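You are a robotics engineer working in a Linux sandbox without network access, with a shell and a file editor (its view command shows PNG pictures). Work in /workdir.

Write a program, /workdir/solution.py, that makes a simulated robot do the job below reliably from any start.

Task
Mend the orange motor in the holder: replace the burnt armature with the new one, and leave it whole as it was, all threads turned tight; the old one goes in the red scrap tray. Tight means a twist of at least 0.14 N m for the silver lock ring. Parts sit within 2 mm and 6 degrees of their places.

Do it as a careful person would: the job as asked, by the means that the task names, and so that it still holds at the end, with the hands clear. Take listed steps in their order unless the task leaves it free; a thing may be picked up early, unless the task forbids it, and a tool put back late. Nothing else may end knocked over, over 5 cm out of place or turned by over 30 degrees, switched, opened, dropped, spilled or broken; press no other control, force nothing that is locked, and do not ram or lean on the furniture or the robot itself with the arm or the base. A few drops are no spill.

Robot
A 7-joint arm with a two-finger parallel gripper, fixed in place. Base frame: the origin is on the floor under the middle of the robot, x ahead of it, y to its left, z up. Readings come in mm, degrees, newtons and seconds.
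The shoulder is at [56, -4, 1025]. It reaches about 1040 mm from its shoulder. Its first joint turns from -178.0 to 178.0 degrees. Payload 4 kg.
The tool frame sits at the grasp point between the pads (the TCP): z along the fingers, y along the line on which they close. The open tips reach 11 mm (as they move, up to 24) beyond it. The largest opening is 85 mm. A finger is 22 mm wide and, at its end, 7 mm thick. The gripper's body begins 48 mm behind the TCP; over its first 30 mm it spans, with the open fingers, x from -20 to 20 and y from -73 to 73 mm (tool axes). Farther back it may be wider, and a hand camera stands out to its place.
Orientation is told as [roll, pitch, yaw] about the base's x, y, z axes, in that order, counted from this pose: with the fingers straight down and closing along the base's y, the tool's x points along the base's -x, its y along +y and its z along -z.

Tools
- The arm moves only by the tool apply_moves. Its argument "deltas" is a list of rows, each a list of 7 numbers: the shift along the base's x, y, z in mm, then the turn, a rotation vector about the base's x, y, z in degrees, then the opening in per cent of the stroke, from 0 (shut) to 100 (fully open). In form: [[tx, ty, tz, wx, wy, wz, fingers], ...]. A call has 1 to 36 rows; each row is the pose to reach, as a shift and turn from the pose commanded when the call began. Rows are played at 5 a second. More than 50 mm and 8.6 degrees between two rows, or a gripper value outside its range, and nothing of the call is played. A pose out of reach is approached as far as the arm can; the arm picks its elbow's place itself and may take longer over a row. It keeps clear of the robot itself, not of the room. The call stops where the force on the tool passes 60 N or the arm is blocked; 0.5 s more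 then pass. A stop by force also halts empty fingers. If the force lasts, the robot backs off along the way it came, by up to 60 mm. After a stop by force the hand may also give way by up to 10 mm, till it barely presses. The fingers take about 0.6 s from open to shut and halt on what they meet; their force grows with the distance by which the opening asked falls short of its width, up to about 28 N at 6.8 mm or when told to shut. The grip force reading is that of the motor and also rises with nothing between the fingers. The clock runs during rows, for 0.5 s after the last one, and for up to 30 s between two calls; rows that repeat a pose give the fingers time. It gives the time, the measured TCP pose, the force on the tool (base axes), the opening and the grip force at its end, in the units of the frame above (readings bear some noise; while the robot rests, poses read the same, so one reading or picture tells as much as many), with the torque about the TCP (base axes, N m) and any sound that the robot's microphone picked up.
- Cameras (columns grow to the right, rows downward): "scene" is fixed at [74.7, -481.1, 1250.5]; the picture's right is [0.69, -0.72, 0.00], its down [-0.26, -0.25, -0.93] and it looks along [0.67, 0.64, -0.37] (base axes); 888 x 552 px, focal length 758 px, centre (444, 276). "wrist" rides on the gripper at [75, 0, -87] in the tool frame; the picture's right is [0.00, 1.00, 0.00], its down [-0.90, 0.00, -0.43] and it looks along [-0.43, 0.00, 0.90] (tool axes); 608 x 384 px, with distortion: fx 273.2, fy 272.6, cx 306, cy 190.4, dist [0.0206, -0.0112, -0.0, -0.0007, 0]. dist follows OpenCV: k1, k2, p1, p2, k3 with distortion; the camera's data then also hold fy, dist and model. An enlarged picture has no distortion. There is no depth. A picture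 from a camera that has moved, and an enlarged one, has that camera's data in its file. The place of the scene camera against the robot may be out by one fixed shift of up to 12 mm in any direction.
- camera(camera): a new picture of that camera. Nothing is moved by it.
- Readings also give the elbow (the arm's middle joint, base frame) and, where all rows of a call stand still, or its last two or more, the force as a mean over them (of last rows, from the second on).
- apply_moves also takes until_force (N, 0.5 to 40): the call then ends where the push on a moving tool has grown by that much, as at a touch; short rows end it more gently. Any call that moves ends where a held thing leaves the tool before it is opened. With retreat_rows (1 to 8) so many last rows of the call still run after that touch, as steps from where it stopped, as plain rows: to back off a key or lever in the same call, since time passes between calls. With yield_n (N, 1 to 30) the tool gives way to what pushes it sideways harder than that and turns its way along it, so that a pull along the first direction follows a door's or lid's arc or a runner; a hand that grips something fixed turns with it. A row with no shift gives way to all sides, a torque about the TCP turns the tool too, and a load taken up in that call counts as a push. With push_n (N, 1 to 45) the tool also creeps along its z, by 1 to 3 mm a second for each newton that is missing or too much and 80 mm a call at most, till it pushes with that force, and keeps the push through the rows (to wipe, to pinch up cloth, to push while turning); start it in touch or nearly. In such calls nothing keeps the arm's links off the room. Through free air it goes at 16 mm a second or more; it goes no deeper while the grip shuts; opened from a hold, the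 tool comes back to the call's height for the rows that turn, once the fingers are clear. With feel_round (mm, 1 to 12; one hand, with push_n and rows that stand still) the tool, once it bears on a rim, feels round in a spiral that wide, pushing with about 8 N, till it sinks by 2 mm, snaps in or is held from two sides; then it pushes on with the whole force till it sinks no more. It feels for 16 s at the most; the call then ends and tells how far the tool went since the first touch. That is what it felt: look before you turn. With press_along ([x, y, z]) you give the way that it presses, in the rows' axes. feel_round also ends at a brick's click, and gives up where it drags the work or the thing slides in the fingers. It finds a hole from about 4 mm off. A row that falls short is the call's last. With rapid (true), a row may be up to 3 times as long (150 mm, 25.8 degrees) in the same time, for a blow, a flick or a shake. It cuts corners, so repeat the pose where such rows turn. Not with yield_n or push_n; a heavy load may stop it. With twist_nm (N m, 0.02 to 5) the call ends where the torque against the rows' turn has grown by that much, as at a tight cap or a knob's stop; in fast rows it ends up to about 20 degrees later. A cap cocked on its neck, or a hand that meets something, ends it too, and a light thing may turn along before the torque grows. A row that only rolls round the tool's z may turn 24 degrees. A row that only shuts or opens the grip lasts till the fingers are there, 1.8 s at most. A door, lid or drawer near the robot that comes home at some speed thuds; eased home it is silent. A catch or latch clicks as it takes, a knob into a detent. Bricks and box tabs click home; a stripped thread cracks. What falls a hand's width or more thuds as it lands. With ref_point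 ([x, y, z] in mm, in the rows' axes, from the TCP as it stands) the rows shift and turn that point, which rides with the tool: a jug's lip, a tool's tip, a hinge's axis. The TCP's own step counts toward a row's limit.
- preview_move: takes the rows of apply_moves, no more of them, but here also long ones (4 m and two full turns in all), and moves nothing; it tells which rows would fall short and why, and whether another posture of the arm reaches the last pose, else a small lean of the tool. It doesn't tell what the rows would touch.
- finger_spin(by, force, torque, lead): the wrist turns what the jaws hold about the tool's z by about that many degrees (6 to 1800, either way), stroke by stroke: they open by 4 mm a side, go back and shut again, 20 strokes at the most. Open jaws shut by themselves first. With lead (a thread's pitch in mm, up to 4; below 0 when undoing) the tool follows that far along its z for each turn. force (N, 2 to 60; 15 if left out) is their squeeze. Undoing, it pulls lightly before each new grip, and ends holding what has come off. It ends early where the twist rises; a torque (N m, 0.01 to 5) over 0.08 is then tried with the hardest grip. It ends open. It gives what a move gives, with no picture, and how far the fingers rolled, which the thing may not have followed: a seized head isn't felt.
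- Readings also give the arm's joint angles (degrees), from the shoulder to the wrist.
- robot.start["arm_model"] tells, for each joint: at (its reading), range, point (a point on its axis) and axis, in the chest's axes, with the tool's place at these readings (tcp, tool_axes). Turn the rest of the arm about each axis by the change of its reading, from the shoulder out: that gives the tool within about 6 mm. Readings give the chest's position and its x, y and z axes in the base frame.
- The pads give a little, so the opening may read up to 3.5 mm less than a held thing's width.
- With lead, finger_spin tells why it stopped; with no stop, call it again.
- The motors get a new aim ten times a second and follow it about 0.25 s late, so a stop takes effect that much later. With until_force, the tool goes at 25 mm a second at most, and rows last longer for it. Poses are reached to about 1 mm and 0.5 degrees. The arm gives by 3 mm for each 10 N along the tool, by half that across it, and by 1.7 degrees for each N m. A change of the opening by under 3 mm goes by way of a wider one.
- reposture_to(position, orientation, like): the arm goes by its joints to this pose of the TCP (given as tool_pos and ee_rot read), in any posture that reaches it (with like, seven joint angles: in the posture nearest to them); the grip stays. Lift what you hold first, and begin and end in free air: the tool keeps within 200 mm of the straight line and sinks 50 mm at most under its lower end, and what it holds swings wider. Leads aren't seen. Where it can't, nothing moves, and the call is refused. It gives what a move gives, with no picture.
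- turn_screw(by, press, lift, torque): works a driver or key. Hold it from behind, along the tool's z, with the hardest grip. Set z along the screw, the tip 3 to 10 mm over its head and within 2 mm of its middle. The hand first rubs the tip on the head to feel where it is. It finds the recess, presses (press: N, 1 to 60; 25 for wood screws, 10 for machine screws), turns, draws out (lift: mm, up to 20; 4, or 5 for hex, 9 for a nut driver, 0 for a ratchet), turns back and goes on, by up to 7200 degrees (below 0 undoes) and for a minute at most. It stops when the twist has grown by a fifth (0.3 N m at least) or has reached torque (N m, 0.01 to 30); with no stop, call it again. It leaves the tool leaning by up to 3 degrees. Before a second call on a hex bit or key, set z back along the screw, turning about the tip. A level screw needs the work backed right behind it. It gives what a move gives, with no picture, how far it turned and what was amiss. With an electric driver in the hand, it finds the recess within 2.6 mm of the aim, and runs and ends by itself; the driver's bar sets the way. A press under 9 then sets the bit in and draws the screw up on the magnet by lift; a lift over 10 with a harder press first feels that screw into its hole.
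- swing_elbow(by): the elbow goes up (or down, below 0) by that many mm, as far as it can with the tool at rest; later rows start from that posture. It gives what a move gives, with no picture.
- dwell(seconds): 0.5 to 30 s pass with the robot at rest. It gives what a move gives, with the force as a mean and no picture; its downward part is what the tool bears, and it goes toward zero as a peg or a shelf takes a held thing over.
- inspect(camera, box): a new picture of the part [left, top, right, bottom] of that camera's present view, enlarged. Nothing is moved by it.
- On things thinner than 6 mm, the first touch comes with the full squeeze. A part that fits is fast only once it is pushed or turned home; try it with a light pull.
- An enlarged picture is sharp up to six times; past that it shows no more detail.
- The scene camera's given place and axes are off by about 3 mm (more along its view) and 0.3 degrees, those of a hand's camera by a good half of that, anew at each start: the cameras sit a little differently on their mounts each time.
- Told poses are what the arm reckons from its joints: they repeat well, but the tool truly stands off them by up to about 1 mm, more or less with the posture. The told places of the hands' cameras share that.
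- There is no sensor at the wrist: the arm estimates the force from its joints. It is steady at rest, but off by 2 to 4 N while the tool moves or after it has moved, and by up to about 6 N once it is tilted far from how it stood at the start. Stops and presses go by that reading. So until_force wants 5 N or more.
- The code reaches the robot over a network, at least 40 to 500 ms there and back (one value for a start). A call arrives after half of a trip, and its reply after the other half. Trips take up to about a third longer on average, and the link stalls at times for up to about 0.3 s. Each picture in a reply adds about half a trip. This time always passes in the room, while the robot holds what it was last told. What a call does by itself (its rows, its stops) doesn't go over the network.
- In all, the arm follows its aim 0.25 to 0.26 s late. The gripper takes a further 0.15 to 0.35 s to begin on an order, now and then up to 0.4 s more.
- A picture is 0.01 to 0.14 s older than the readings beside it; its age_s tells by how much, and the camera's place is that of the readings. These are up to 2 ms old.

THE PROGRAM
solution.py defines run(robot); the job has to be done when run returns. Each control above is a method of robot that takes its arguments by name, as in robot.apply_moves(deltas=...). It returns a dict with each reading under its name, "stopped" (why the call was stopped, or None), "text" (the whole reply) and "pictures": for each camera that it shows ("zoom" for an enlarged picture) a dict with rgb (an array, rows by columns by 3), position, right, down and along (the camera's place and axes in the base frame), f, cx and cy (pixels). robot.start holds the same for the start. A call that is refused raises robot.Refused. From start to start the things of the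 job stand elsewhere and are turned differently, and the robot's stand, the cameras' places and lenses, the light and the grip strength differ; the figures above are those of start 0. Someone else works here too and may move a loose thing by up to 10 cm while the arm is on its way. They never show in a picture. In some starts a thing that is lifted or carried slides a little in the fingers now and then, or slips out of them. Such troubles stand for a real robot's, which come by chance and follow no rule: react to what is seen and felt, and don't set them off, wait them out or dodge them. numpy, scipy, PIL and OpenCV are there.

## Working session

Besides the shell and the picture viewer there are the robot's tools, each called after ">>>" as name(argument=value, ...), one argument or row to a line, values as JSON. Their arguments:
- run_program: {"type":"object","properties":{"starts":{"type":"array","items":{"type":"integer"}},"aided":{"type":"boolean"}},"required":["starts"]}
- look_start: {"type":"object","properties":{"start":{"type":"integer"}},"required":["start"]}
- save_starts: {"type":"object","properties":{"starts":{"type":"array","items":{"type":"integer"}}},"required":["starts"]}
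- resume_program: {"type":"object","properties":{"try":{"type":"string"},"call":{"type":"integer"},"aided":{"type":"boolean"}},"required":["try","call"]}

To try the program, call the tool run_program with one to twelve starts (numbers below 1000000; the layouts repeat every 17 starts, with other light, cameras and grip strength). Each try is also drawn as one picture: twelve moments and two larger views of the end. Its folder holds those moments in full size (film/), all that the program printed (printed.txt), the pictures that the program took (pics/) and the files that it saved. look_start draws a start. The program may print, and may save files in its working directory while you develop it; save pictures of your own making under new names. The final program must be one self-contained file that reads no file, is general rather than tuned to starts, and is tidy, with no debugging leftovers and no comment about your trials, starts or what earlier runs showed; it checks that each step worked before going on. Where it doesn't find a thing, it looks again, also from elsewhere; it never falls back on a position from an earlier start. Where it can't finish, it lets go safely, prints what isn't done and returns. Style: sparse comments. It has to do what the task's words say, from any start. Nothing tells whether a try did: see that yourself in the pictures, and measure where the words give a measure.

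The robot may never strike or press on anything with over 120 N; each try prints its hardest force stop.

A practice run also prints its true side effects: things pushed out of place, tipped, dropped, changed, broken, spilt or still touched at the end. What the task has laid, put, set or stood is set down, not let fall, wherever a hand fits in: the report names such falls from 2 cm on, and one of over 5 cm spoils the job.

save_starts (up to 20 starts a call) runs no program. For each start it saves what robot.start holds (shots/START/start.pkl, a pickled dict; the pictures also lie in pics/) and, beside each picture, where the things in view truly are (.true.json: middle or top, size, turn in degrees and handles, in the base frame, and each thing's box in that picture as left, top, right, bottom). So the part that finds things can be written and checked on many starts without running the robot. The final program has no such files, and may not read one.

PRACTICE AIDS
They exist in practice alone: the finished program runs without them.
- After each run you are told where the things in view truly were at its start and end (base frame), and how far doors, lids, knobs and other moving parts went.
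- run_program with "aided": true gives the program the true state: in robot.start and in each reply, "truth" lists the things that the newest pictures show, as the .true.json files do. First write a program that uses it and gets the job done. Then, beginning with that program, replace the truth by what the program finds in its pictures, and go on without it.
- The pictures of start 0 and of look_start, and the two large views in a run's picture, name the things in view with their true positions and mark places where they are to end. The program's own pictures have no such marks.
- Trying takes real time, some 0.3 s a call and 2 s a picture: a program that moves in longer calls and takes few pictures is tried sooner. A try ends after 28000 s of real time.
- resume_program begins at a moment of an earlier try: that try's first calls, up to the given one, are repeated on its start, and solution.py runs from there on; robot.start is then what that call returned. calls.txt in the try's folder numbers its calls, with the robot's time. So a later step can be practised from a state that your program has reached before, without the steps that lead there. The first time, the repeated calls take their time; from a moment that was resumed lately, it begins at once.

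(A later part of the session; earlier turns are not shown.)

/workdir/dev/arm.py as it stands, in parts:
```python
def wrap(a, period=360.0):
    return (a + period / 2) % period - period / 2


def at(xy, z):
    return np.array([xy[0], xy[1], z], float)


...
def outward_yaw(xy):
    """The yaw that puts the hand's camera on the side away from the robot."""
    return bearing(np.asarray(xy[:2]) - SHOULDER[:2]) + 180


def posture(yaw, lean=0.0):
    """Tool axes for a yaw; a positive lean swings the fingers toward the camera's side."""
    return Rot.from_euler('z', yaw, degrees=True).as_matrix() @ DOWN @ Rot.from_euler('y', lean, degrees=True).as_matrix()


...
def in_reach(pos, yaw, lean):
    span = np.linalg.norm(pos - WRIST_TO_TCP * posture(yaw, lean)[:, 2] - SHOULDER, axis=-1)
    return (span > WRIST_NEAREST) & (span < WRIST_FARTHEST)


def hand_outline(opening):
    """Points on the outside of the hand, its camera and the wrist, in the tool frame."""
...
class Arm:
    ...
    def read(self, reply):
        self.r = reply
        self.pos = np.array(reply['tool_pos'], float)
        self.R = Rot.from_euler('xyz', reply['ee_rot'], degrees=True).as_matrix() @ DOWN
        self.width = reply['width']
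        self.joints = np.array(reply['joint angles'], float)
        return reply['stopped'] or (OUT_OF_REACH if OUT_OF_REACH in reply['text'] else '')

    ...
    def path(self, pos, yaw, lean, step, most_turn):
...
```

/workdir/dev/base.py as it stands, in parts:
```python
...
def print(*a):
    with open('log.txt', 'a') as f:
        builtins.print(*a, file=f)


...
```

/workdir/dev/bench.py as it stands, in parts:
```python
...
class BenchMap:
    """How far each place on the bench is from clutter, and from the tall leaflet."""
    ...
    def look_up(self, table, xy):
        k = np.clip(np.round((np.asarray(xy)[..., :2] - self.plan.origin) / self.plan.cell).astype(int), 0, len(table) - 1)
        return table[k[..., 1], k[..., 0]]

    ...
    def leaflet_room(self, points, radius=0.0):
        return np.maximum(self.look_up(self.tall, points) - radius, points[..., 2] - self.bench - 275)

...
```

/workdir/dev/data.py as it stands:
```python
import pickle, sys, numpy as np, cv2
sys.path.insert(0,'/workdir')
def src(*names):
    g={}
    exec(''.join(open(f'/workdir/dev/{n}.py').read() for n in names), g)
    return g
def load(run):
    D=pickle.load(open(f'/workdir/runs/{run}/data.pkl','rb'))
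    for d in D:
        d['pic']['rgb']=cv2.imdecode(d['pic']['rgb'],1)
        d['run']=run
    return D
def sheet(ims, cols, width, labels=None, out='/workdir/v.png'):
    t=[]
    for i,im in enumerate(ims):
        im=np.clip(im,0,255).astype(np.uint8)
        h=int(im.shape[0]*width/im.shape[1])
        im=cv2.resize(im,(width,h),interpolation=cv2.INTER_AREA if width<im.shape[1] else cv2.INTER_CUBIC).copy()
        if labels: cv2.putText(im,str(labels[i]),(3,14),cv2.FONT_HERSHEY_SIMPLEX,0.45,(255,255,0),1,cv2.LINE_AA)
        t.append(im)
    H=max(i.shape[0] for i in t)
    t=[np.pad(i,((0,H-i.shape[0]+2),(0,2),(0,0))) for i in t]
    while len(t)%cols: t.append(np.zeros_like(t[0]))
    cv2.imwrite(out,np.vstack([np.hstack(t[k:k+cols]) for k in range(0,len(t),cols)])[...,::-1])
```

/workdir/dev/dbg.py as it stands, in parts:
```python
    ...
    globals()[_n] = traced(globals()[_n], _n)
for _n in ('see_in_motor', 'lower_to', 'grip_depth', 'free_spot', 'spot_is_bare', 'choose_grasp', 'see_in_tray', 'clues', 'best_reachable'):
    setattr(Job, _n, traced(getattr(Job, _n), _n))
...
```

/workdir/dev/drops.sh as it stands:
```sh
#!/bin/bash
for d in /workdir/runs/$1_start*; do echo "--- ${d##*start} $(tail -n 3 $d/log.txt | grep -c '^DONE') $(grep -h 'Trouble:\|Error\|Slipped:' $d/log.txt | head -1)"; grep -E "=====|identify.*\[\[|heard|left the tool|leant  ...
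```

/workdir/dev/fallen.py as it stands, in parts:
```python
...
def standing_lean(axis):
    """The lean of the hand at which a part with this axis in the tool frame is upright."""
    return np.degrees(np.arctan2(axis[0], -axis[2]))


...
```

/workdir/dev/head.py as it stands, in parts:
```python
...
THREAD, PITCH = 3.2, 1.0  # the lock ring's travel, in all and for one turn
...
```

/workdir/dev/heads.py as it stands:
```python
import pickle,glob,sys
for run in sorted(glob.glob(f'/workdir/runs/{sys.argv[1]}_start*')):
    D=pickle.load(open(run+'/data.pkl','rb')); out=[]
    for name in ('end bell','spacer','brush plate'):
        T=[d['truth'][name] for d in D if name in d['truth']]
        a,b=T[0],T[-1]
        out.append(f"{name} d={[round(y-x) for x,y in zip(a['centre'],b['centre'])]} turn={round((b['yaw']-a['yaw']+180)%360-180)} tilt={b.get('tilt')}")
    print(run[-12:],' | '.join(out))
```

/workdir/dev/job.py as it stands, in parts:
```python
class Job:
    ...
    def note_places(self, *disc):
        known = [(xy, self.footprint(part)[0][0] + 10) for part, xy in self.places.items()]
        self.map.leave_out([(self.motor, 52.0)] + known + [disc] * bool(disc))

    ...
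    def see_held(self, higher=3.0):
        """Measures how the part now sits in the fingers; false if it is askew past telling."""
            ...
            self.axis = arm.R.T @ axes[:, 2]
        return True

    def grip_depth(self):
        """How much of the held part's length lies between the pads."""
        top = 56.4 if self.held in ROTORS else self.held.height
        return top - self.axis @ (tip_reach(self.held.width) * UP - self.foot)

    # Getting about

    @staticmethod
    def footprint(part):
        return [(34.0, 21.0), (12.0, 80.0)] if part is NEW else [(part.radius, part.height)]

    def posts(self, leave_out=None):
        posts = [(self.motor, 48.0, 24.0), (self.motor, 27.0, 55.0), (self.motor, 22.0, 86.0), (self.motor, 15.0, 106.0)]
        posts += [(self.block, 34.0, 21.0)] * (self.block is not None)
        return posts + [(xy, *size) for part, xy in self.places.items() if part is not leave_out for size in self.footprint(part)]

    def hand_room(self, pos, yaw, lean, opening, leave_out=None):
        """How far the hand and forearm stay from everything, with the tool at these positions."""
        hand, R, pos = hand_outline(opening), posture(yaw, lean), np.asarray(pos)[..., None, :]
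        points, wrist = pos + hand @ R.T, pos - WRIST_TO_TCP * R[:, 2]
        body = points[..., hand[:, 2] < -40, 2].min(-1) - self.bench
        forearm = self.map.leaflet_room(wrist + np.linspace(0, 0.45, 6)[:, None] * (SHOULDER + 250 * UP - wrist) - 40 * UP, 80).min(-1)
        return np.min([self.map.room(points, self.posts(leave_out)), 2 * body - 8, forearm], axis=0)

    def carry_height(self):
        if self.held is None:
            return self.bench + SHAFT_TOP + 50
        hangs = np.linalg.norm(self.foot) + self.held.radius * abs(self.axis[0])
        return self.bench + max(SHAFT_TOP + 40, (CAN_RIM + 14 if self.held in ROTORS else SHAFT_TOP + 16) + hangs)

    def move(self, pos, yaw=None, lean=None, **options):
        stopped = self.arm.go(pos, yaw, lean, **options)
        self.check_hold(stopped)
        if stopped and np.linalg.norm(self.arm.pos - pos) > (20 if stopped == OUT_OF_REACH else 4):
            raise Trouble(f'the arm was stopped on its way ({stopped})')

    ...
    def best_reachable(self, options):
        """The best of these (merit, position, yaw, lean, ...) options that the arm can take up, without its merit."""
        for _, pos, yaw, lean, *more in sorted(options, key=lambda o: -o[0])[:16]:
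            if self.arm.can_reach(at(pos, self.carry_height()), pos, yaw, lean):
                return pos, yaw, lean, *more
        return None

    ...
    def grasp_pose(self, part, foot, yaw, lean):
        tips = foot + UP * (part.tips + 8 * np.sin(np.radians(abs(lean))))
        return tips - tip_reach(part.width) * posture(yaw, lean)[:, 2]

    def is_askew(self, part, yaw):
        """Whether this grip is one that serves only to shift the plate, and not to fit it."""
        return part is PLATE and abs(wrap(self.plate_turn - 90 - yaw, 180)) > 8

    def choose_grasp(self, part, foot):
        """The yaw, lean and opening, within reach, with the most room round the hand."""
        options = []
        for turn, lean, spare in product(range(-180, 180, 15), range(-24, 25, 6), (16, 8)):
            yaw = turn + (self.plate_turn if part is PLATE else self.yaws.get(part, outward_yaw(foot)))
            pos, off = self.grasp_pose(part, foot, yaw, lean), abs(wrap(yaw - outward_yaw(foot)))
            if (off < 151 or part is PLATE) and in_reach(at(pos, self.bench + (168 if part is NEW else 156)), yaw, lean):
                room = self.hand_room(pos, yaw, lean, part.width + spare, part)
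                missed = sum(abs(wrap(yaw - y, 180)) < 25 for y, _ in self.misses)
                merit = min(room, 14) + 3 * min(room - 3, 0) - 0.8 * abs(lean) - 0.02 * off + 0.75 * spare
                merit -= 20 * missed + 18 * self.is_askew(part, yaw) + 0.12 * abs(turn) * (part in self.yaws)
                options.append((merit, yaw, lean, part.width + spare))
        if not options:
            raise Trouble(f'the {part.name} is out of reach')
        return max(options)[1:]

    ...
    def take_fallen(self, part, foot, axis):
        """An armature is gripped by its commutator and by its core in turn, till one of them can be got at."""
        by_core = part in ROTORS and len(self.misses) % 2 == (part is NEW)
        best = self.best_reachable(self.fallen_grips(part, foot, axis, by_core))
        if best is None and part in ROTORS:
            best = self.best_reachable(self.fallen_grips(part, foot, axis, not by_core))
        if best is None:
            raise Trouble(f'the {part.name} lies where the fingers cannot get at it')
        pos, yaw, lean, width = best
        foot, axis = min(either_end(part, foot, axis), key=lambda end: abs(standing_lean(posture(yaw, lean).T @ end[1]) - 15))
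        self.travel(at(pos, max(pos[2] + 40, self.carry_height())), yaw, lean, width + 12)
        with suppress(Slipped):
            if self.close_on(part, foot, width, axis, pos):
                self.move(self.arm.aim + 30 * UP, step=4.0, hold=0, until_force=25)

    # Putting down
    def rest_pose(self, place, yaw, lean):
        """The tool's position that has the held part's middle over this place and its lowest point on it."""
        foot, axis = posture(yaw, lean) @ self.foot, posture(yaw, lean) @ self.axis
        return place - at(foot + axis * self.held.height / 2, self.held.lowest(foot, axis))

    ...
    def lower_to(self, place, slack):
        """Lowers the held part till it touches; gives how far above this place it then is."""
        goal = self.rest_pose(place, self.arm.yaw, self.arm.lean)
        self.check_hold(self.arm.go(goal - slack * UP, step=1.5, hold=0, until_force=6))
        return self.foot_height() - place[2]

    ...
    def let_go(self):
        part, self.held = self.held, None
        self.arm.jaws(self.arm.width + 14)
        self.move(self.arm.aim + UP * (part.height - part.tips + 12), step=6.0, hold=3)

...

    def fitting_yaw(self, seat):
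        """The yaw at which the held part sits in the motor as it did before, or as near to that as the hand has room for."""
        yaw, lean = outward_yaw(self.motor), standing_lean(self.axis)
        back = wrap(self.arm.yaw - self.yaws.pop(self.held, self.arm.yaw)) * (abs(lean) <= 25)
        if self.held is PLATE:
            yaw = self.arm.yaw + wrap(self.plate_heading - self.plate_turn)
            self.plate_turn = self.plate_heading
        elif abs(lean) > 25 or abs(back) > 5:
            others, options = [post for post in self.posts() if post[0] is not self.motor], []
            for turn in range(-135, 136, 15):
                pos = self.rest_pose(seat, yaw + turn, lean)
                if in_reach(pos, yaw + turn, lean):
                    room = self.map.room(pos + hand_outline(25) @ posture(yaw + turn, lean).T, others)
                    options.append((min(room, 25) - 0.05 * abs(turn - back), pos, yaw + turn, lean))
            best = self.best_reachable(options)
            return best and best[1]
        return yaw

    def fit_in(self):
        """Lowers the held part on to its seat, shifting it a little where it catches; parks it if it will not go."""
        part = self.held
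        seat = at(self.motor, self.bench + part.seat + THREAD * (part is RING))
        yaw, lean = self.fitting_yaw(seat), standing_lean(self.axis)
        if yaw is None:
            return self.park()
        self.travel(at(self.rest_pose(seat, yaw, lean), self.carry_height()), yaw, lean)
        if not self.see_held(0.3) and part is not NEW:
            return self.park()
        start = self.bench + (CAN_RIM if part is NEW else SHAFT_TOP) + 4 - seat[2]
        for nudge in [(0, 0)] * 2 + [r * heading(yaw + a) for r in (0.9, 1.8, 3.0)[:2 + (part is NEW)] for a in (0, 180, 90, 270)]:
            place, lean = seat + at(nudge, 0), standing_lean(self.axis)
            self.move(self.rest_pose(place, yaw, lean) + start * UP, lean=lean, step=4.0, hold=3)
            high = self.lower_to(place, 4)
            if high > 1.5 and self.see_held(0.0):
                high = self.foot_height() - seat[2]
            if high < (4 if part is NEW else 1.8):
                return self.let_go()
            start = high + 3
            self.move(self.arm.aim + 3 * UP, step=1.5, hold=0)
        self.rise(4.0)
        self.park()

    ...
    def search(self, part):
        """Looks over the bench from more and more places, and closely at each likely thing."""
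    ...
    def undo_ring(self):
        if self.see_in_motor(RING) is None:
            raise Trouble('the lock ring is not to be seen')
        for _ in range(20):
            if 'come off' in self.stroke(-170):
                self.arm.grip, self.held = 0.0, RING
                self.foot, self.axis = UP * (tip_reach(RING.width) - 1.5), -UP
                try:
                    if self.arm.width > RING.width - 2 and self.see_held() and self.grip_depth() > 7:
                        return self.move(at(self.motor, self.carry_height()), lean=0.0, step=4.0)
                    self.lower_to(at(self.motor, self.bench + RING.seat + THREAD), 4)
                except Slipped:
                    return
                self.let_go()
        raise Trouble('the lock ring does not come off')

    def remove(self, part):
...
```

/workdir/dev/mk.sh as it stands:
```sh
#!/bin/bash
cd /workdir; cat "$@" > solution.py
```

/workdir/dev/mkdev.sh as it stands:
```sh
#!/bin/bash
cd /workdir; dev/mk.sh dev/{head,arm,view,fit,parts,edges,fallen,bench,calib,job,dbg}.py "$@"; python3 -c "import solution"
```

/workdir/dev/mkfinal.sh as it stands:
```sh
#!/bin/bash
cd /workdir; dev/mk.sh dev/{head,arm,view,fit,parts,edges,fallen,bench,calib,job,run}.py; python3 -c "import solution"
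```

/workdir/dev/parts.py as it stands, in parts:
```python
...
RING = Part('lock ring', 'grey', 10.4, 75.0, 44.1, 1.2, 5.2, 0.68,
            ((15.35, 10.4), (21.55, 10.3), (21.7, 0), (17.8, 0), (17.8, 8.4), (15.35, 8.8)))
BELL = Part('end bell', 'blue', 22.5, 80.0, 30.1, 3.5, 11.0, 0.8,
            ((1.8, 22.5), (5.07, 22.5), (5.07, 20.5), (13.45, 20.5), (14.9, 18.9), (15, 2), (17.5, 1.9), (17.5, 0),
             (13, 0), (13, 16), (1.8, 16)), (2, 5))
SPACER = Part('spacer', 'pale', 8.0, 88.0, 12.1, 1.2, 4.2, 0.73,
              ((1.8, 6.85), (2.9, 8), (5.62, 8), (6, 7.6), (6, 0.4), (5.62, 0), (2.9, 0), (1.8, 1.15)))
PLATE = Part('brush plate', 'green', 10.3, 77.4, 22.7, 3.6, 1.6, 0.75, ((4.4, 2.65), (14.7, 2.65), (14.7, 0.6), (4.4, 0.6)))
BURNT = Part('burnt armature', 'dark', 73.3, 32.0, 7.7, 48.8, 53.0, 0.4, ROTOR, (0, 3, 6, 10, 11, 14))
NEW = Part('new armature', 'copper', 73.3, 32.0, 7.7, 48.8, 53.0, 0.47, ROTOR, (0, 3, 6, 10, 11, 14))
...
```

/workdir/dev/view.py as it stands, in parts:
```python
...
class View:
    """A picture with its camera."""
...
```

View /workdir/v.png

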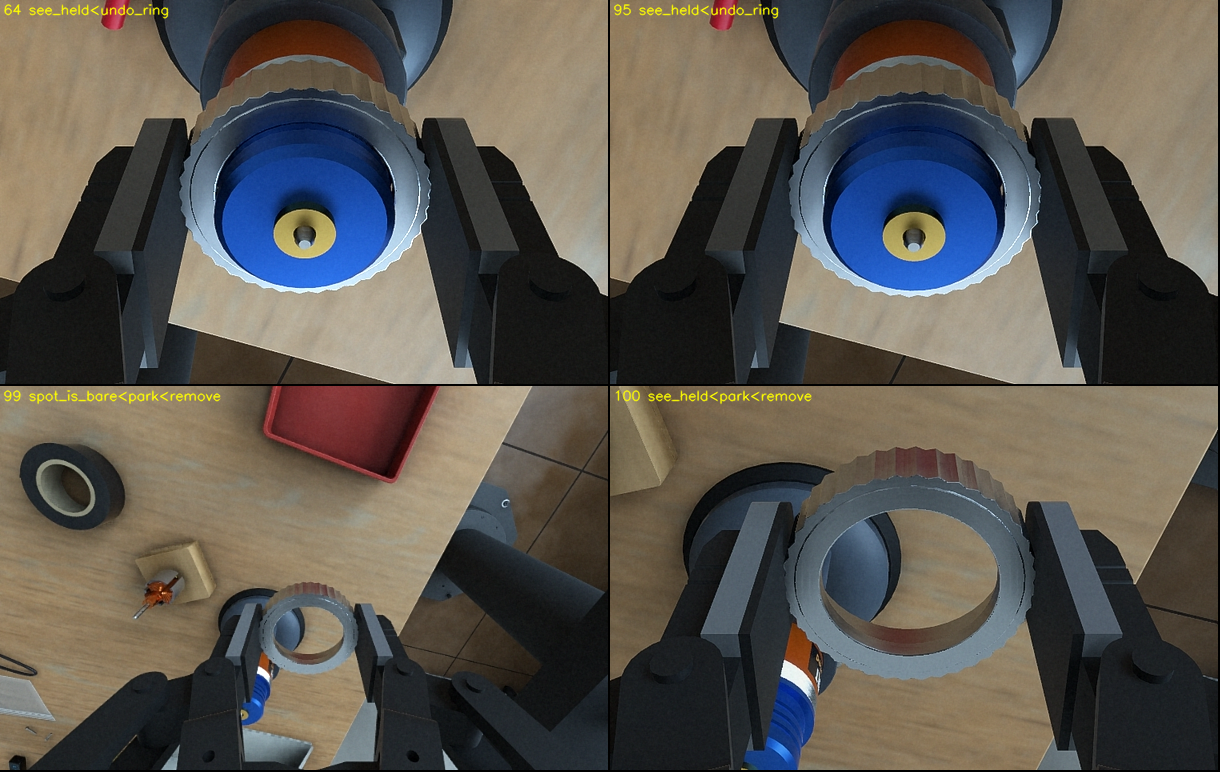

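```bash
cd /workdir && for f in $(grep -l "lower_to<undo_ring" runs/*/log.txt); do echo "== $f"; grep -B5 -A1 "lower_to<undo_ring" $f | grep -v "stroke<undo_ring \[[a-zA-Z ]*\] pos.*w=6[0-9.]* q=[^!]*$" | sed -e 's/ q=\[[^]]*\]//' -e 's/ F=\[[^]]*\]//' -e 's/ t=[0-9.]*//' -e 's/fingers rolled.*stopped://' | cut -c1-210 | head -8; done; echo; echo "come-off states:"; grep -h "come off" runs/0[34]*/log.txt | grep undo_ring | python3 -c "
import sys,re,numpy as np
R=[]
for l in sys.stdin:
    m=re.search(r'pos=\[([^]]*)\].*w=(\S+).*MOVED lock ring \[([^]]*)\] yaw \S+ tilt (\S+)',l)
    if m:
        p=np.array(eval(m[1]));c=np.array(eval(m[3]));R.append([p[2]-c[2],float(m[2]),float(m[4]),p[2]])
R=np.array(R);print(len(R));print(np.percentile(R,[0,2,10,50,90,98,100],axis=0).round(1))"
```

```text
== runs/048_start235/log.txt
63 finger_spin stroke<undo_ring [lock ring] pos=[579.9, 5.3, 864.2] rot=[0.0, 0.0, -159.1] w=44.0 !!  it has come off its thread and is still held MOVED lock ring [580.0, 5.0, 848.0] yaw 18.0 tilt 0
64 inspect see_held<undo_ring [lock ring]
   > fit_held lock ring shift [-0.06, 0.09, -2.71] pitch 1.34 match 0.53
65 apply_moves lower_to<undo_ring [lock ring] pos=[580.0, 5.4, 859.1] rot=[0.0, 0.0, -159.1] w=44.0 !! stopped in row 7: TOUCH HELD lock ring [-0.1, 0.4, 16.1] tilt 0
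   > lower_to [] 0.81

come-off states:
79
[[ 12.6  43.6   0.  861. ]
 [ 12.9  43.8   0.  861.8]
 [ 13.9  43.9   0.  862.7]
 [ 15.5  44.    0.  864. ]
 [ 16.2  44.1   0.  864.7]
 [ 16.7  44.1   1.  865. ]
 [ 17.1  44.2   1.  865.1]]
```

```bash
cd /workdir && cat > dev/t_yaw.py <<'E'
import sys,numpy as np
sys.path.insert(0,'/workdir/dev')
from data import *
g=src('head','arm','view','fit','parts','edges','fallen','bench','calib','job'); globals().update(g)
for run in sys.argv[1:]:
    D=load(run)
    S=[d for d in D if 'survey' in d['where'] and 'see_in_tray' in d['where']][-2:]
    views=[View(d['pic'],d['mount'],d['gains']) for d in S][::-1]
    d=S[-1]; m=BenchMap(views,d['motor'],d['bench'])
    yaw=outward_yaw(d['motor']); pos=at(d['motor'],d['bench']+106.5)
    print(run[-3:],[round(float(m.leaflet_room(pos+hand_outline(25)@posture(yaw+t,0).T).min())) for t in range(-135,136,15)])
E
python3 dev/t_yaw.py 048_start237 047_start220 047_start221 047_start225 047_start229 047_start231 047_start222 048_start234
```

```text
237 [16, 18, 16, 20, 16, 18, 14, 8, 6, 8, 6, 6, -14, -26, -30, -28, -30, -24, -10]
220 [16, 18, 16, 20, 16, 18, 14, 8, 6, 8, 6, 6, -14, -26, -30, -28, -30, -24, -10]
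221 [48, 44, 46, 46, 46, 48, 39, 34, 34, 34, 34, 26, 10, -2, -2, -2, 2, 12, 28]
225 [53, 52, 53, 53, 51, 53, 46, 41, 42, 42, 40, 36, 19, 11, 7, 7, 8, 16, 30]
229 [56, 58, 56, 59, 56, 58, 52, 47, 46, 47, 46, 44, 26, 14, 12, 12, 12, 18, 30]
231 [111, 119, 118, 118, 118, 118, 120, 111, 106, 106, 106, 105, 101, 86, 74, 72, 73, 73, 81]
222 [74, 76, 74, 78, 74, 76, 72, 66, 64, 66, 64, 66, 48, 34, 30, 32, 30, 36, 48]
234 [58, 62, 59, 63, 59, 60, 58, 50, 48, 50, 48, 50, 32, 20, 16, 16, 14, 20, 31]
```

```bash
cd /workdir && python3 - <<'E'
import re
p='dev/job.py'; s=open(p).read()
def rep(a,b):
    global s
    assert s.count(a)==1,(a,s.count(a)); s=s.replace(a,b)
a=s.index("    def fitting_yaw(self, seat):"); b=s.index("    def fit_in(self):")
s=s[:a]+'''    def fitting_yaw(self, seat):
        """The yaw at which the held part sits in the motor as it did before, or else one that the hand has room for."""
        yaw, lean = outward_yaw(self.motor), standing_lean(self.axis)
        if self.held is PLATE:
            turn, self.plate_turn = wrap(self.plate_heading - self.plate_turn), self.plate_heading
            return self.arm.yaw + turn
        back = wrap(self.arm.yaw - self.yaws.pop(self.held, self.arm.yaw))
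        others = [post for post in self.posts() if post[0] is not self.motor]

        def pose(turn):
            return self.rest_pose(seat, yaw + turn, lean), yaw + turn, lean

        def room(turn):
            return self.map.room(pose(turn)[0] + hand_outline(25) @ posture(yaw + turn, lean).T, others)

        for turn in (back, 0.0) if abs(lean) <= 25 else ():
            reachable = abs(lean) < 3 or in_reach(at(pose(turn)[0], self.carry_height()), yaw + turn, lean)
            if reachable and abs(turn) < 136 and room(turn) >= min(12, room(0) - 3):
                return yaw + turn
        best = self.best_reachable((min(room(t), 25) - 0.05 * abs(t), *pose(t)) for t in range(-135, 136, 15) if in_reach(*pose(t)))
        return best and best[1]

'''+s[b:]
rep('''                try:
                    if self.arm.width > RING.width - 2 and self.see_held() and self.grip_depth() > 7:
                        return self.move(at(self.motor, self.carry_height()), lean=0.0, step=4.0)
                    self.lower_to(at(self.motor, self.bench + RING.seat + THREAD), 4)
                except Slipped:
                    return
                self.let_go()
''','''                with suppress(Slipped):
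                    self.move(at(self.motor, self.carry_height()), lean=0.0, step=4.0)
                return
''')
a=s.index("    def grip_depth(self):"); b=s.index("    # Getting about")
s=s[:a]+s[b:]
rep('''                merit -= 20 * missed + 18 * self.is_askew(part, yaw) + 0.12 * abs(turn) * (part in self.yaws)
                options.append((merit, yaw, lean, part.width + spare))
''','''                unturned = (part in self.yaws) * (6 * (turn == 0) - 0.12 * abs(turn))
                options.append((merit + unturned - 20 * missed - 18 * self.is_askew(part, yaw), yaw, lean, part.width + spare))
''')
open(p,'w').write(s)
E
sed -i "s/'grip_depth', //" dev/dbg.py; grep -n grip_depth dev/{head,arm,view,fit,parts,edges,fallen,bench,calib,job,run,dbg}.py; diff dev/job_043.py dev/job.py | grep -c .; bash dev/mkdev.sh
```

```text
65
```

>>> run_program(
  starts=[254,235,263,265,238,242,251,243],
  aided=true,
)

```text
start 254: the program ran to its end; ended at 761 s after 283 calls; force stops 0; side effects: none; picture: runs/049_start254/film.png
truly, at the start (base frame, mm): new armature middle [564.0, -52.0, 802.0], turned -86.0 degrees; blue end bell middle [630.0, 5.0, 851.0], turned -90.0 degrees; silver lock ring middle [630.0, 5.0, 840.0], turned -90.0 degrees; red scrap tray top [610.0, -230.0, 764.0], turned -93.0 degrees; motor leaflet middle [622.0, 295.0, 893.0], turned -90.0 degrees; beech block middle [564.0, -52.0, 770.0], turned -78.0 degrees
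truly, at the end (base frame, mm): new armature middle [630.0, 5.0, 829.0], turned -79.0 degrees; blue end bell middle [630.0, 5.0, 851.0], turned -150.0 degrees; silver lock ring middle [630.0, 5.0, 840.0], turned -174.0 degrees; burnt armature middle [610.0, -233.0, 775.0], turned -5.0 degrees; red scrap tray top [610.0, -229.0, 764.0], turned -93.0 degrees; beech block middle [564.0, -52.0, 770.0], turned -78.0 degrees; motor leaflet middle [622.0, 295.0, 893.0], turned -90.0 degrees; red scrap tray middle [610.0, -229.0, 772.0], turned -93.0 degrees; insulating tape middle [795.0, -90.0, 769.0], turned 90.0 degrees
truly, parts that move: flat parts box lid turns from 0 (shut) to 170 (open) degrees: -0 at the start, -0 to -0 on the way, -0 at the end

start 235: the program ran to its end; ended at 810 s after 298 calls; force stops 0; side effects: none; picture: runs/049_start235/film.png
truly, at the start (base frame, mm): new armature middle [663.0, -37.0, 802.0], turned -69.0 degrees; blue end bell middle [580.0, 5.0, 851.0], turned -90.0 degrees; silver lock ring middle [580.0, 5.0, 840.0], turned -90.0 degrees; red scrap tray top [560.0, -230.0, 764.0], turned -93.0 degrees; beech block middle [663.0, -37.0, 770.0], turned -61.0 degrees; motor leaflet middle [583.0, 374.0, 893.0], turned -93.0 degrees
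truly, at the end (base frame, mm): new armature middle [580.0, 5.0, 829.0], turned -79.0 degrees; blue end bell middle [580.0, 5.0, 851.0], turned -91.0 degrees; silver lock ring middle [580.0, 5.0, 840.0], turned 131.0 degrees; burnt armature middle [557.0, -224.0, 775.0], turned 176.0 degrees; red scrap tray top [560.0, -230.0, 764.0], turned -93.0 degrees; beech block middle [663.0, -36.0, 770.0], turned -61.0 degrees; red scrap tray middle [560.0, -230.0, 772.0], turned -93.0 degrees; insulating tape middle [745.0, -90.0, 769.0], turned 90.0 degrees; motor leaflet middle [583.0, 374.0, 893.0], turned -93.0 degrees
truly, parts that move: flat parts box lid turns from 0 (shut) to 170 (open) degrees: -0 at the start, -0 to -0 on the way, -0 at the end

start 263: the program ran to its end; ended at 676 s after 284 calls; force stops 0; side effects: none; picture: runs/049_start263/film.png
truly, at the start (base frame, mm): new armature middle [684.0, -71.0, 802.0], turned -70.0 degrees; blue end bell middle [630.0, 5.0, 851.0], turned -90.0 degrees; silver lock ring middle [630.0, 5.0, 840.0], turned -90.0 degrees; red scrap tray top [610.0, -230.0, 764.0], turned -93.0 degrees; beech block middle [684.0, -71.0, 770.0], turned -62.0 degrees; red scrap tray middle [610.0, -230.0, 772.0], turned -93.0 degrees; motor leaflet middle [631.0, 336.0, 893.0], turned -91.0 degrees
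truly, at the end (base frame, mm): new armature middle [630.0, 5.0, 829.0], turned -64.0 degrees; blue end bell middle [630.0, 5.0, 851.0], turned -89.0 degrees; silver lock ring middle [630.0, 5.0, 840.0], turned -95.0 degrees; burnt armature middle [610.0, -217.0, 775.0], turned 177.0 degrees; red scrap tray top [610.0, -231.0, 764.0], turned -93.0 degrees; beech block middle [684.0, -71.0, 770.0], turned -62.0 degrees; red scrap tray middle [610.0, -231.0, 772.0], turned -93.0 degrees; motor leaflet middle [631.0, 336.0, 893.0], turned -91.0 degrees; insulating tape middle [795.0, -90.0, 769.0], turned 90.0 degrees
truly, parts that move: flat parts box lid turns from 0 (shut) to 170 (open) degrees: -0 at the start, -0 to -0 on the way, -0 at the end

start 265: the program ran to its end; ended at 818 s after 282 calls; force stops 0; side effects: none; picture: runs/049_start265/film.png
truly, at the start (base frame, mm): new armature middle [441.0, -504.0, 802.0], turned -109.0 degrees; blue end bell middle [378.0, -442.0, 851.0], turned -135.0 degrees; silver lock ring middle [378.0, -442.0, 840.0], turned -135.0 degrees; red scrap tray top [198.0, -594.0, 764.0], turned -138.0 degrees
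truly, at the end (base frame, mm): new armature middle [378.0, -442.0, 829.0], turned -110.0 degrees; blue end bell middle [378.0, -442.0, 851.0], turned -131.0 degrees; silver lock ring middle [378.0, -442.0, 840.0], turned 87.0 degrees; burnt armature middle [205.0, -585.0, 775.0], turned 133.0 degrees; red scrap tray top [198.0, -594.0, 764.0], turned -138.0 degrees; beech block middle [441.0, -504.0, 770.0], turned -101.0 degrees; red scrap tray middle [198.0, -594.0, 772.0], turned -138.0 degrees; insulating tape middle [428.0, -626.0, 769.0], turned 45.0 degrees; motor leaflet middle [655.0, -164.0, 893.0], turned -135.0 degrees
truly, parts that move: flat parts box lid turns from 0 (shut) to 170 (open) degrees: -0 at the start, -0 to -0 on the way, -0 at the end

start 238: the program ran to its end; ended at 775 s after 279 calls; force stops 0; side effects: none; picture: runs/049_start238/film.png
truly, at the start (base frame, mm): new armature middle [665.0, 44.0, 802.0], turned -102.0 degrees; blue end bell middle [730.0, 105.0, 851.0], turned -90.0 degrees; silver lock ring middle [730.0, 105.0, 840.0], turned -90.0 degrees; red scrap tray top [710.0, -130.0, 764.0], turned -93.0 degrees
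truly, at the end (base frame, mm): new armature middle [730.0, 105.0, 829.0], turned -97.0 degrees; blue end bell middle [730.0, 105.0, 851.0], turned -90.0 degrees; silver lock ring middle [730.0, 105.0, 840.0], turned -163.0 degrees; burnt armature middle [710.0, -124.0, 775.0], turned 176.0 degrees; red scrap tray top [710.0, -130.0, 764.0], turned -93.0 degrees; beech block middle [666.0, 44.0, 770.0], turned -94.0 degrees; red scrap tray middle [710.0, -130.0, 772.0], turned -93.0 degrees; insulating tape middle [895.0, 10.0, 769.0], turned 90.0 degrees; motor leaflet middle [741.0, 425.0, 893.0], turned -88.0 degrees
truly, parts that move: flat parts box lid turns from 0 (shut) to 170 (open) degrees: -0 at the start, -0 to -0 on the way, -0 at the end

start 242: the program ran to its end; ended at 676 s after 275 calls; force stops 0; side effects: none; picture: runs/049_start242/film.png
truly, at the start (base frame, mm): new armature middle [594.0, -496.0, 802.0], turned -116.0 degrees; blue end bell middle [520.0, -442.0, 851.0], turned -135.0 degrees; silver lock ring middle [520.0, -442.0, 840.0], turned -135.0 degrees; red scrap tray top [339.0, -594.0, 764.0], turned -138.0 degrees; beech block middle [594.0, -496.0, 770.0], turned -108.0 degrees; red scrap tray middle [339.0, -594.0, 772.0], turned -138.0 degrees
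truly, at the end (base frame, mm): new armature middle [520.0, -442.0, 829.0], turned -117.0 degrees; blue end bell middle [520.0, -442.0, 851.0], turned -133.0 degrees; silver lock ring middle [520.0, -442.0, 840.0], turned 159.0 degrees; burnt armature middle [345.0, -589.0, 775.0], turned 132.0 degrees; red scrap tray top [339.0, -595.0, 764.0], turned -138.0 degrees; beech block middle [595.0, -495.0, 770.0], turned -108.0 degrees; red scrap tray middle [339.0, -595.0, 772.0], turned -138.0 degrees; motor leaflet middle [752.0, -213.0, 893.0], turned -138.0 degrees; insulating tape middle [569.0, -626.0, 769.0], turned 45.0 degrees
truly, parts that move: flat parts box lid turns from 0 (shut) to 170 (open) degrees: -0 at the start, -0 to -0 on the way, -0 at the end

start 251: the program ran to its end; ended at 668 s after 280 calls; force stops 0; side effects: none; picture: runs/049_start251/film.png
truly, at the start (base frame, mm): new armature middle [571.0, 348.0, 802.0], turned -76.0 degrees; blue end bell middle [548.0, 484.0, 851.0], turned -45.0 degrees; silver lock ring middle [548.0, 484.0, 840.0], turned -45.0 degrees; red scrap tray top [700.0, 304.0, 764.0], turned -48.0 degrees; beech block middle [571.0, 348.0, 770.0], turned -68.0 degrees
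truly, at the end (base frame, mm): new armature middle [548.0, 484.0, 829.0], turned -65.0 degrees; blue end bell middle [548.0, 484.0, 851.0], turned -44.0 degrees; silver lock ring middle [548.0, 484.0, 840.0], turned -71.0 degrees; burnt armature middle [697.0, 311.0, 775.0], turned -138.0 degrees; red scrap tray top [701.0, 304.0, 764.0], turned -48.0 degrees; beech block middle [571.0, 348.0, 770.0], turned -68.0 degrees; red scrap tray middle [701.0, 304.0, 772.0], turned -48.0 degrees; motor leaflet middle [308.0, 718.0, 893.0], turned -46.0 degrees; insulating tape middle [732.0, 534.0, 769.0], turned 135.0 degrees
truly, parts that move: flat parts box lid turns from 0 (shut) to 170 (open) degrees: -0 at the start, -0 to -0 on the way, -0 at the end

start 243: the program ran to its end; ended at 745 s after 279 calls; force stops 0; side effects: none; picture: runs/049_start243/film.png
truly, at the start (base frame, mm): new armature middle [658.0, -47.0, 802.0], turned -81.0 degrees; blue end bell middle [580.0, 55.0, 851.0], turned -90.0 degrees; silver lock ring middle [580.0, 55.0, 840.0], turned -90.0 degrees; red scrap tray top [560.0, -180.0, 764.0], turned -93.0 degrees; motor leaflet middle [583.0, 373.0, 893.0], turned -86.0 degrees
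truly, at the end (base frame, mm): new armature middle [580.0, 55.0, 829.0], turned -70.0 degrees; blue end bell middle [580.0, 55.0, 851.0], turned -89.0 degrees; silver lock ring middle [580.0, 55.0, 840.0], turned 153.0 degrees; burnt armature middle [562.0, -173.0, 775.0], turned 177.0 degrees; red scrap tray top [560.0, -181.0, 764.0], turned -93.0 degrees; beech block middle [658.0, -47.0, 770.0], turned -73.0 degrees; red scrap tray middle [560.0, -181.0, 772.0], turned -93.0 degrees; motor leaflet middle [583.0, 373.0, 893.0], turned -86.0 degrees; insulating tape middle [745.0, -40.0, 769.0], turned 90.0 degrees
truly, parts that move: flat parts box lid turns from 0 (shut) to 170 (open) degrees: -0 at the start, -0 to -0 on the way, -0 at the end
```

```bash
cd /workdir && python3 dev/heads.py 049; python3 dev/events.py 049 300
```

```text
049_start235 end bell d=[0, 0, 0] turn=-1 tilt=0 | spacer d=[0, 0, 0] turn=-1 tilt=0 | brush plate d=[0, 0, 0] turn=0 tilt=0
049_start238 end bell d=[0, 0, 0] turn=0 tilt=0 | spacer d=[0, 0, 0] turn=0 tilt=0 | brush plate d=[0, 0, 0] turn=0 tilt=0
049_start242 end bell d=[0, 0, 0] turn=2 tilt=0 | spacer d=[0, 0, 0] turn=0 tilt=0 | brush plate d=[0, 0, 0] turn=0 tilt=0
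049_start243 end bell d=[0, 0, 0] turn=1 tilt=0 | spacer d=[0, 0, 0] turn=-1 tilt=0 | brush plate d=[0, 0, 0] turn=1 tilt=0
049_start251 end bell d=[0, 0, 0] turn=1 tilt=0 | spacer d=[0, 0, 0] turn=0 tilt=0 | brush plate d=[0, 1, 0] turn=-1 tilt=0
049_start254 end bell d=[0, 0, 0] turn=-60 tilt=0 | spacer d=[0, 0, 0] turn=-2 tilt=0 | brush plate d=[0, 1, 0] turn=1 tilt=0
049_start263 end bell d=[0, 0, 0] turn=1 tilt=0 | spacer d=[0, 0, 0] turn=-1 tilt=0 | brush plate d=[0, 0, 0] turn=1 tilt=0
049_start265 end bell d=[0, 0, 0] turn=4 tilt=0 | spacer d=[0, 0, 0] turn=1 tilt=0 | brush plate d=[0, 0, 0] turn=-1 tilt=0
049_start235 DONE -170 -170 -170 -170 -170 -170 -170 170 170 170 170 170 170 135T 60 60 1T
    67 held lock ring [0.68, 0.15, -2.24] p-2.35 m0.91; 162 rise new armature:  stopped in row 6: the held thing left the tool; the command; 166 not in motor new armature; 256 held lock ring [0.18, 0.22, -3.89] p-3.1 m0.92
049_start238 DONE -170 -170 -170 -170 -170 -170 -170 170 170 170 170 170 170 146T 2T
    69 park lock ring high 1.64; 82 detour; 93 detour; 107 held spacer [-0.61, -0.32, 0.76] p5.66 m0.8
049_start242 DONE -170 -170 -170 -170 -170 -170 -170 170 170 170 170 170 170 136T 1T
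    165 held new armature [0.3, 0.41, -2.12] p-0.39 m0.61; 168 fit_in new armature high -2.41
049_start243 DONE -170 -170 -170 -170 -170 -170 -170 170 170 170 170 170 170 135T 60 60 2T
    70 park lock ring high 2.49
049_start251 DONE -170 -170 -170 -170 -170 -170 -170 170 170 170 170 170 170 136T 1T
    70 park lock ring high 3.16; 240 fit_in lock ring high 10.2
049_start254 DONE -170 -170 -170 -170 -170 -170 -170 170 170 170 170 170 170 136T 60 1T
    40 detour; 239 fit_in lock ring high 11.11
049_start263 DONE -170 -170 -170 -170 -170 -170 -170 170 170 170 170 170 170 136T 8T
    70 park lock ring high 1.64; 123 park brush plate:  heard: thud | stopped in row 5: the held thing left the too; 129 not in motor brush plate; 133 search brush plate
049_start265 DONE -170 -170 -170 -170 -170 -170 -170 170 170 170 170 170 170 135T 60 60 60 2T
    67 held lock ring [1.84, 0.36, -2.64] p-1.75 m0.85; 105 park spacer high -1.74; 164 held new armature [-0.0, -0.24, -2.07] p1.2 m0.91; 167 fit_in new armature high -1.98
```

```bash
cd /workdir && cat > dev/t_yaw2.py <<'E'
import sys,numpy as np
sys.path.insert(0,'/workdir/dev')
from data import *
g=src('head','arm','view','fit','parts','edges','fallen','bench','calib','job'); globals().update(g)
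P={p.name:p for p in (RING,BELL,SPACER,PLATE,NEW,BURNT)}
D=load(sys.argv[1]); yaw0=float(sys.argv[2])
S=[d for d in D if 'survey' in d['where'] and 'see_in_tray' in d['where']][-2:]
views=[View(d['pic'],d['mount'],d['gains']) for d in S][::-1]
d=S[-1]; j=Job.__new__(Job); j.motor,j.bench,j.block=d['motor'],d['bench'],None
j.map=BenchMap(views,j.motor,j.bench); j.places={P[k]:v for k,v in d['places'].items()}; j.note_places()
e=[x for x in D if x['part']=='end bell' and 'take_from_bench' in x['where']][0]
j.places={P[k]:v for k,v in e['places'].items()}; j.block=e['block']
foot=at(j.places[BELL],j.bench)
for t in (-30,-15,0,15,30,45,60):
    pos=j.grasp_pose(BELL,foot,yaw0+t,0); pts=pos+hand_outline(46)@posture(yaw0+t,0).T
    print(t,round(float(j.hand_room(pos,yaw0+t,0,46,BELL)),1),'clutter',round(float(np.maximum(j.map.look_up(j.map.clutter,pts),pts[:,2]-j.bench-28).min()),1),'leaflet',round(float(j.map.leaflet_room(pts).min()),1))
im=j.map.plan.rgb.copy(); im[j.map.clutter<0]=im[j.map.clutter<0]*0.5+[0,0,120]
c=((foot[:2]-j.map.plan.origin)/2).astype(int); sheet([j.map.plan.rgb[c[1]-70:c[1]+70,c[0]-80:c[0]+60],im[c[1]-70:c[1]+70,c[0]-80:c[0]+60]],2,420)
E
grep -E "free_spot \[|choose_grasp" runs/049_start254/log.txt | cut -c1-90; python3 dev/t_yaw2.py 049_start254 $(grep "free_spot \[" runs/049_start254/log.txt | sed -n 3p | sed 's/.*\], \([-0-9.]*\),.*/\1/')
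```

```text
   > free_spot [] [[689.15, -64.5], 165.95, 0.0]
   > free_spot [] [[689.16, -74.5], 150.95, 0.0]
   > free_spot [] [[729.16, -4.5], 180.95, 0.2]
   > free_spot [] [[619.16, -94.5], 135.95, -0.1]
   > free_spot [] [[729.16, -144.5], 180.95, -0.2]
   > choose_grasp ['new armature'] [174.55, 0, 23.7]
   > choose_grasp ['brush plate'] [181.0, 0, 38.7]
   > choose_grasp ['spacer'] [135.95, 0, 28.1]
   > choose_grasp ['end bell'] [240.95, 0, 46.1]
   > choose_grasp ['lock ring'] [218.65, 0, 60.1]
-30 -6.0 clutter -6.0 leaflet 33.6
-15 -2.0 clutter -2.0 leaflet 19.6
0 -2.0 clutter -2.0 leaflet 18.0
15 -2.0 clutter -2.0 leaflet 20.0
30 2.8 clutter 2.8 leaflet 18.0
45 8.4 clutter 8.4 leaflet 26.0
60 12.7 clutter 14.4 leaflet 21.2
```

View /workdir/v.png

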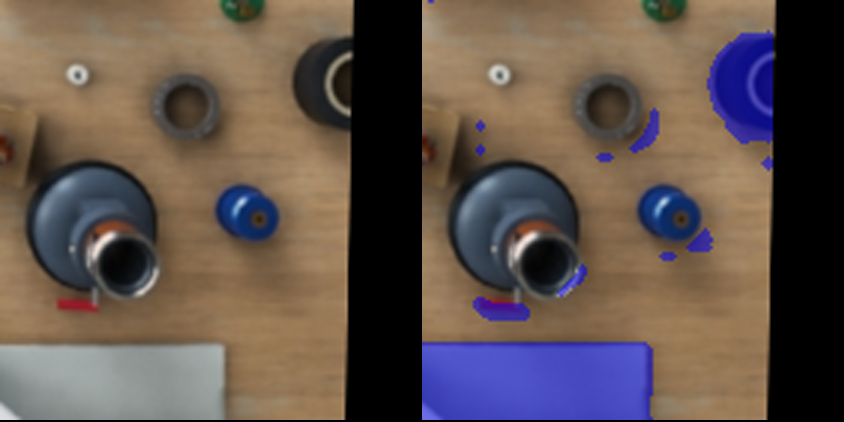

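```bash
cd /workdir && python3 - <<'E'
p='dev/job.py'; s=open(p).read()
a='''        known = [(xy, self.footprint(part)[0][0] + 10) for part, xy in self.places.items()]
'''
b='''        """Tells the map which things on it are known, shadows and all."""
        known = [(xy, 44.0 if part is NEW else part.radius + 10 + part.height / 2) for part, xy in self.places.items()]
'''
assert s.count(a)==1
open(p,'w').write(s.replace(a,b))
E
python3 dev/t_yaw2.py 049_start254 180.95; bash dev/mkfinal.sh; python3 -m pyflakes solution.py 2>&1 | head; cp solution.py dev/solution_final_050.py; md5sum solution.py; diff dev/solution_final_043.py solution.py | grep -c '^[<>]'
```

```text
-30 8.0 clutter 8.0 leaflet 33.6
-15 10.0 clutter 10.0 leaflet 19.6
0 8.4 clutter 8.4 leaflet 18.0
15 11.2 clutter 11.2 leaflet 20.0
30 18.0 clutter 18.8 leaflet 18.0
45 18.3 clutter 22.5 leaflet 26.0
60 12.7 clutter 22.5 leaflet 21.2
python3.13: No module named pyflakes
8881e094bd77a67d077c3a4dfb90d6f9  solution.py
56
```

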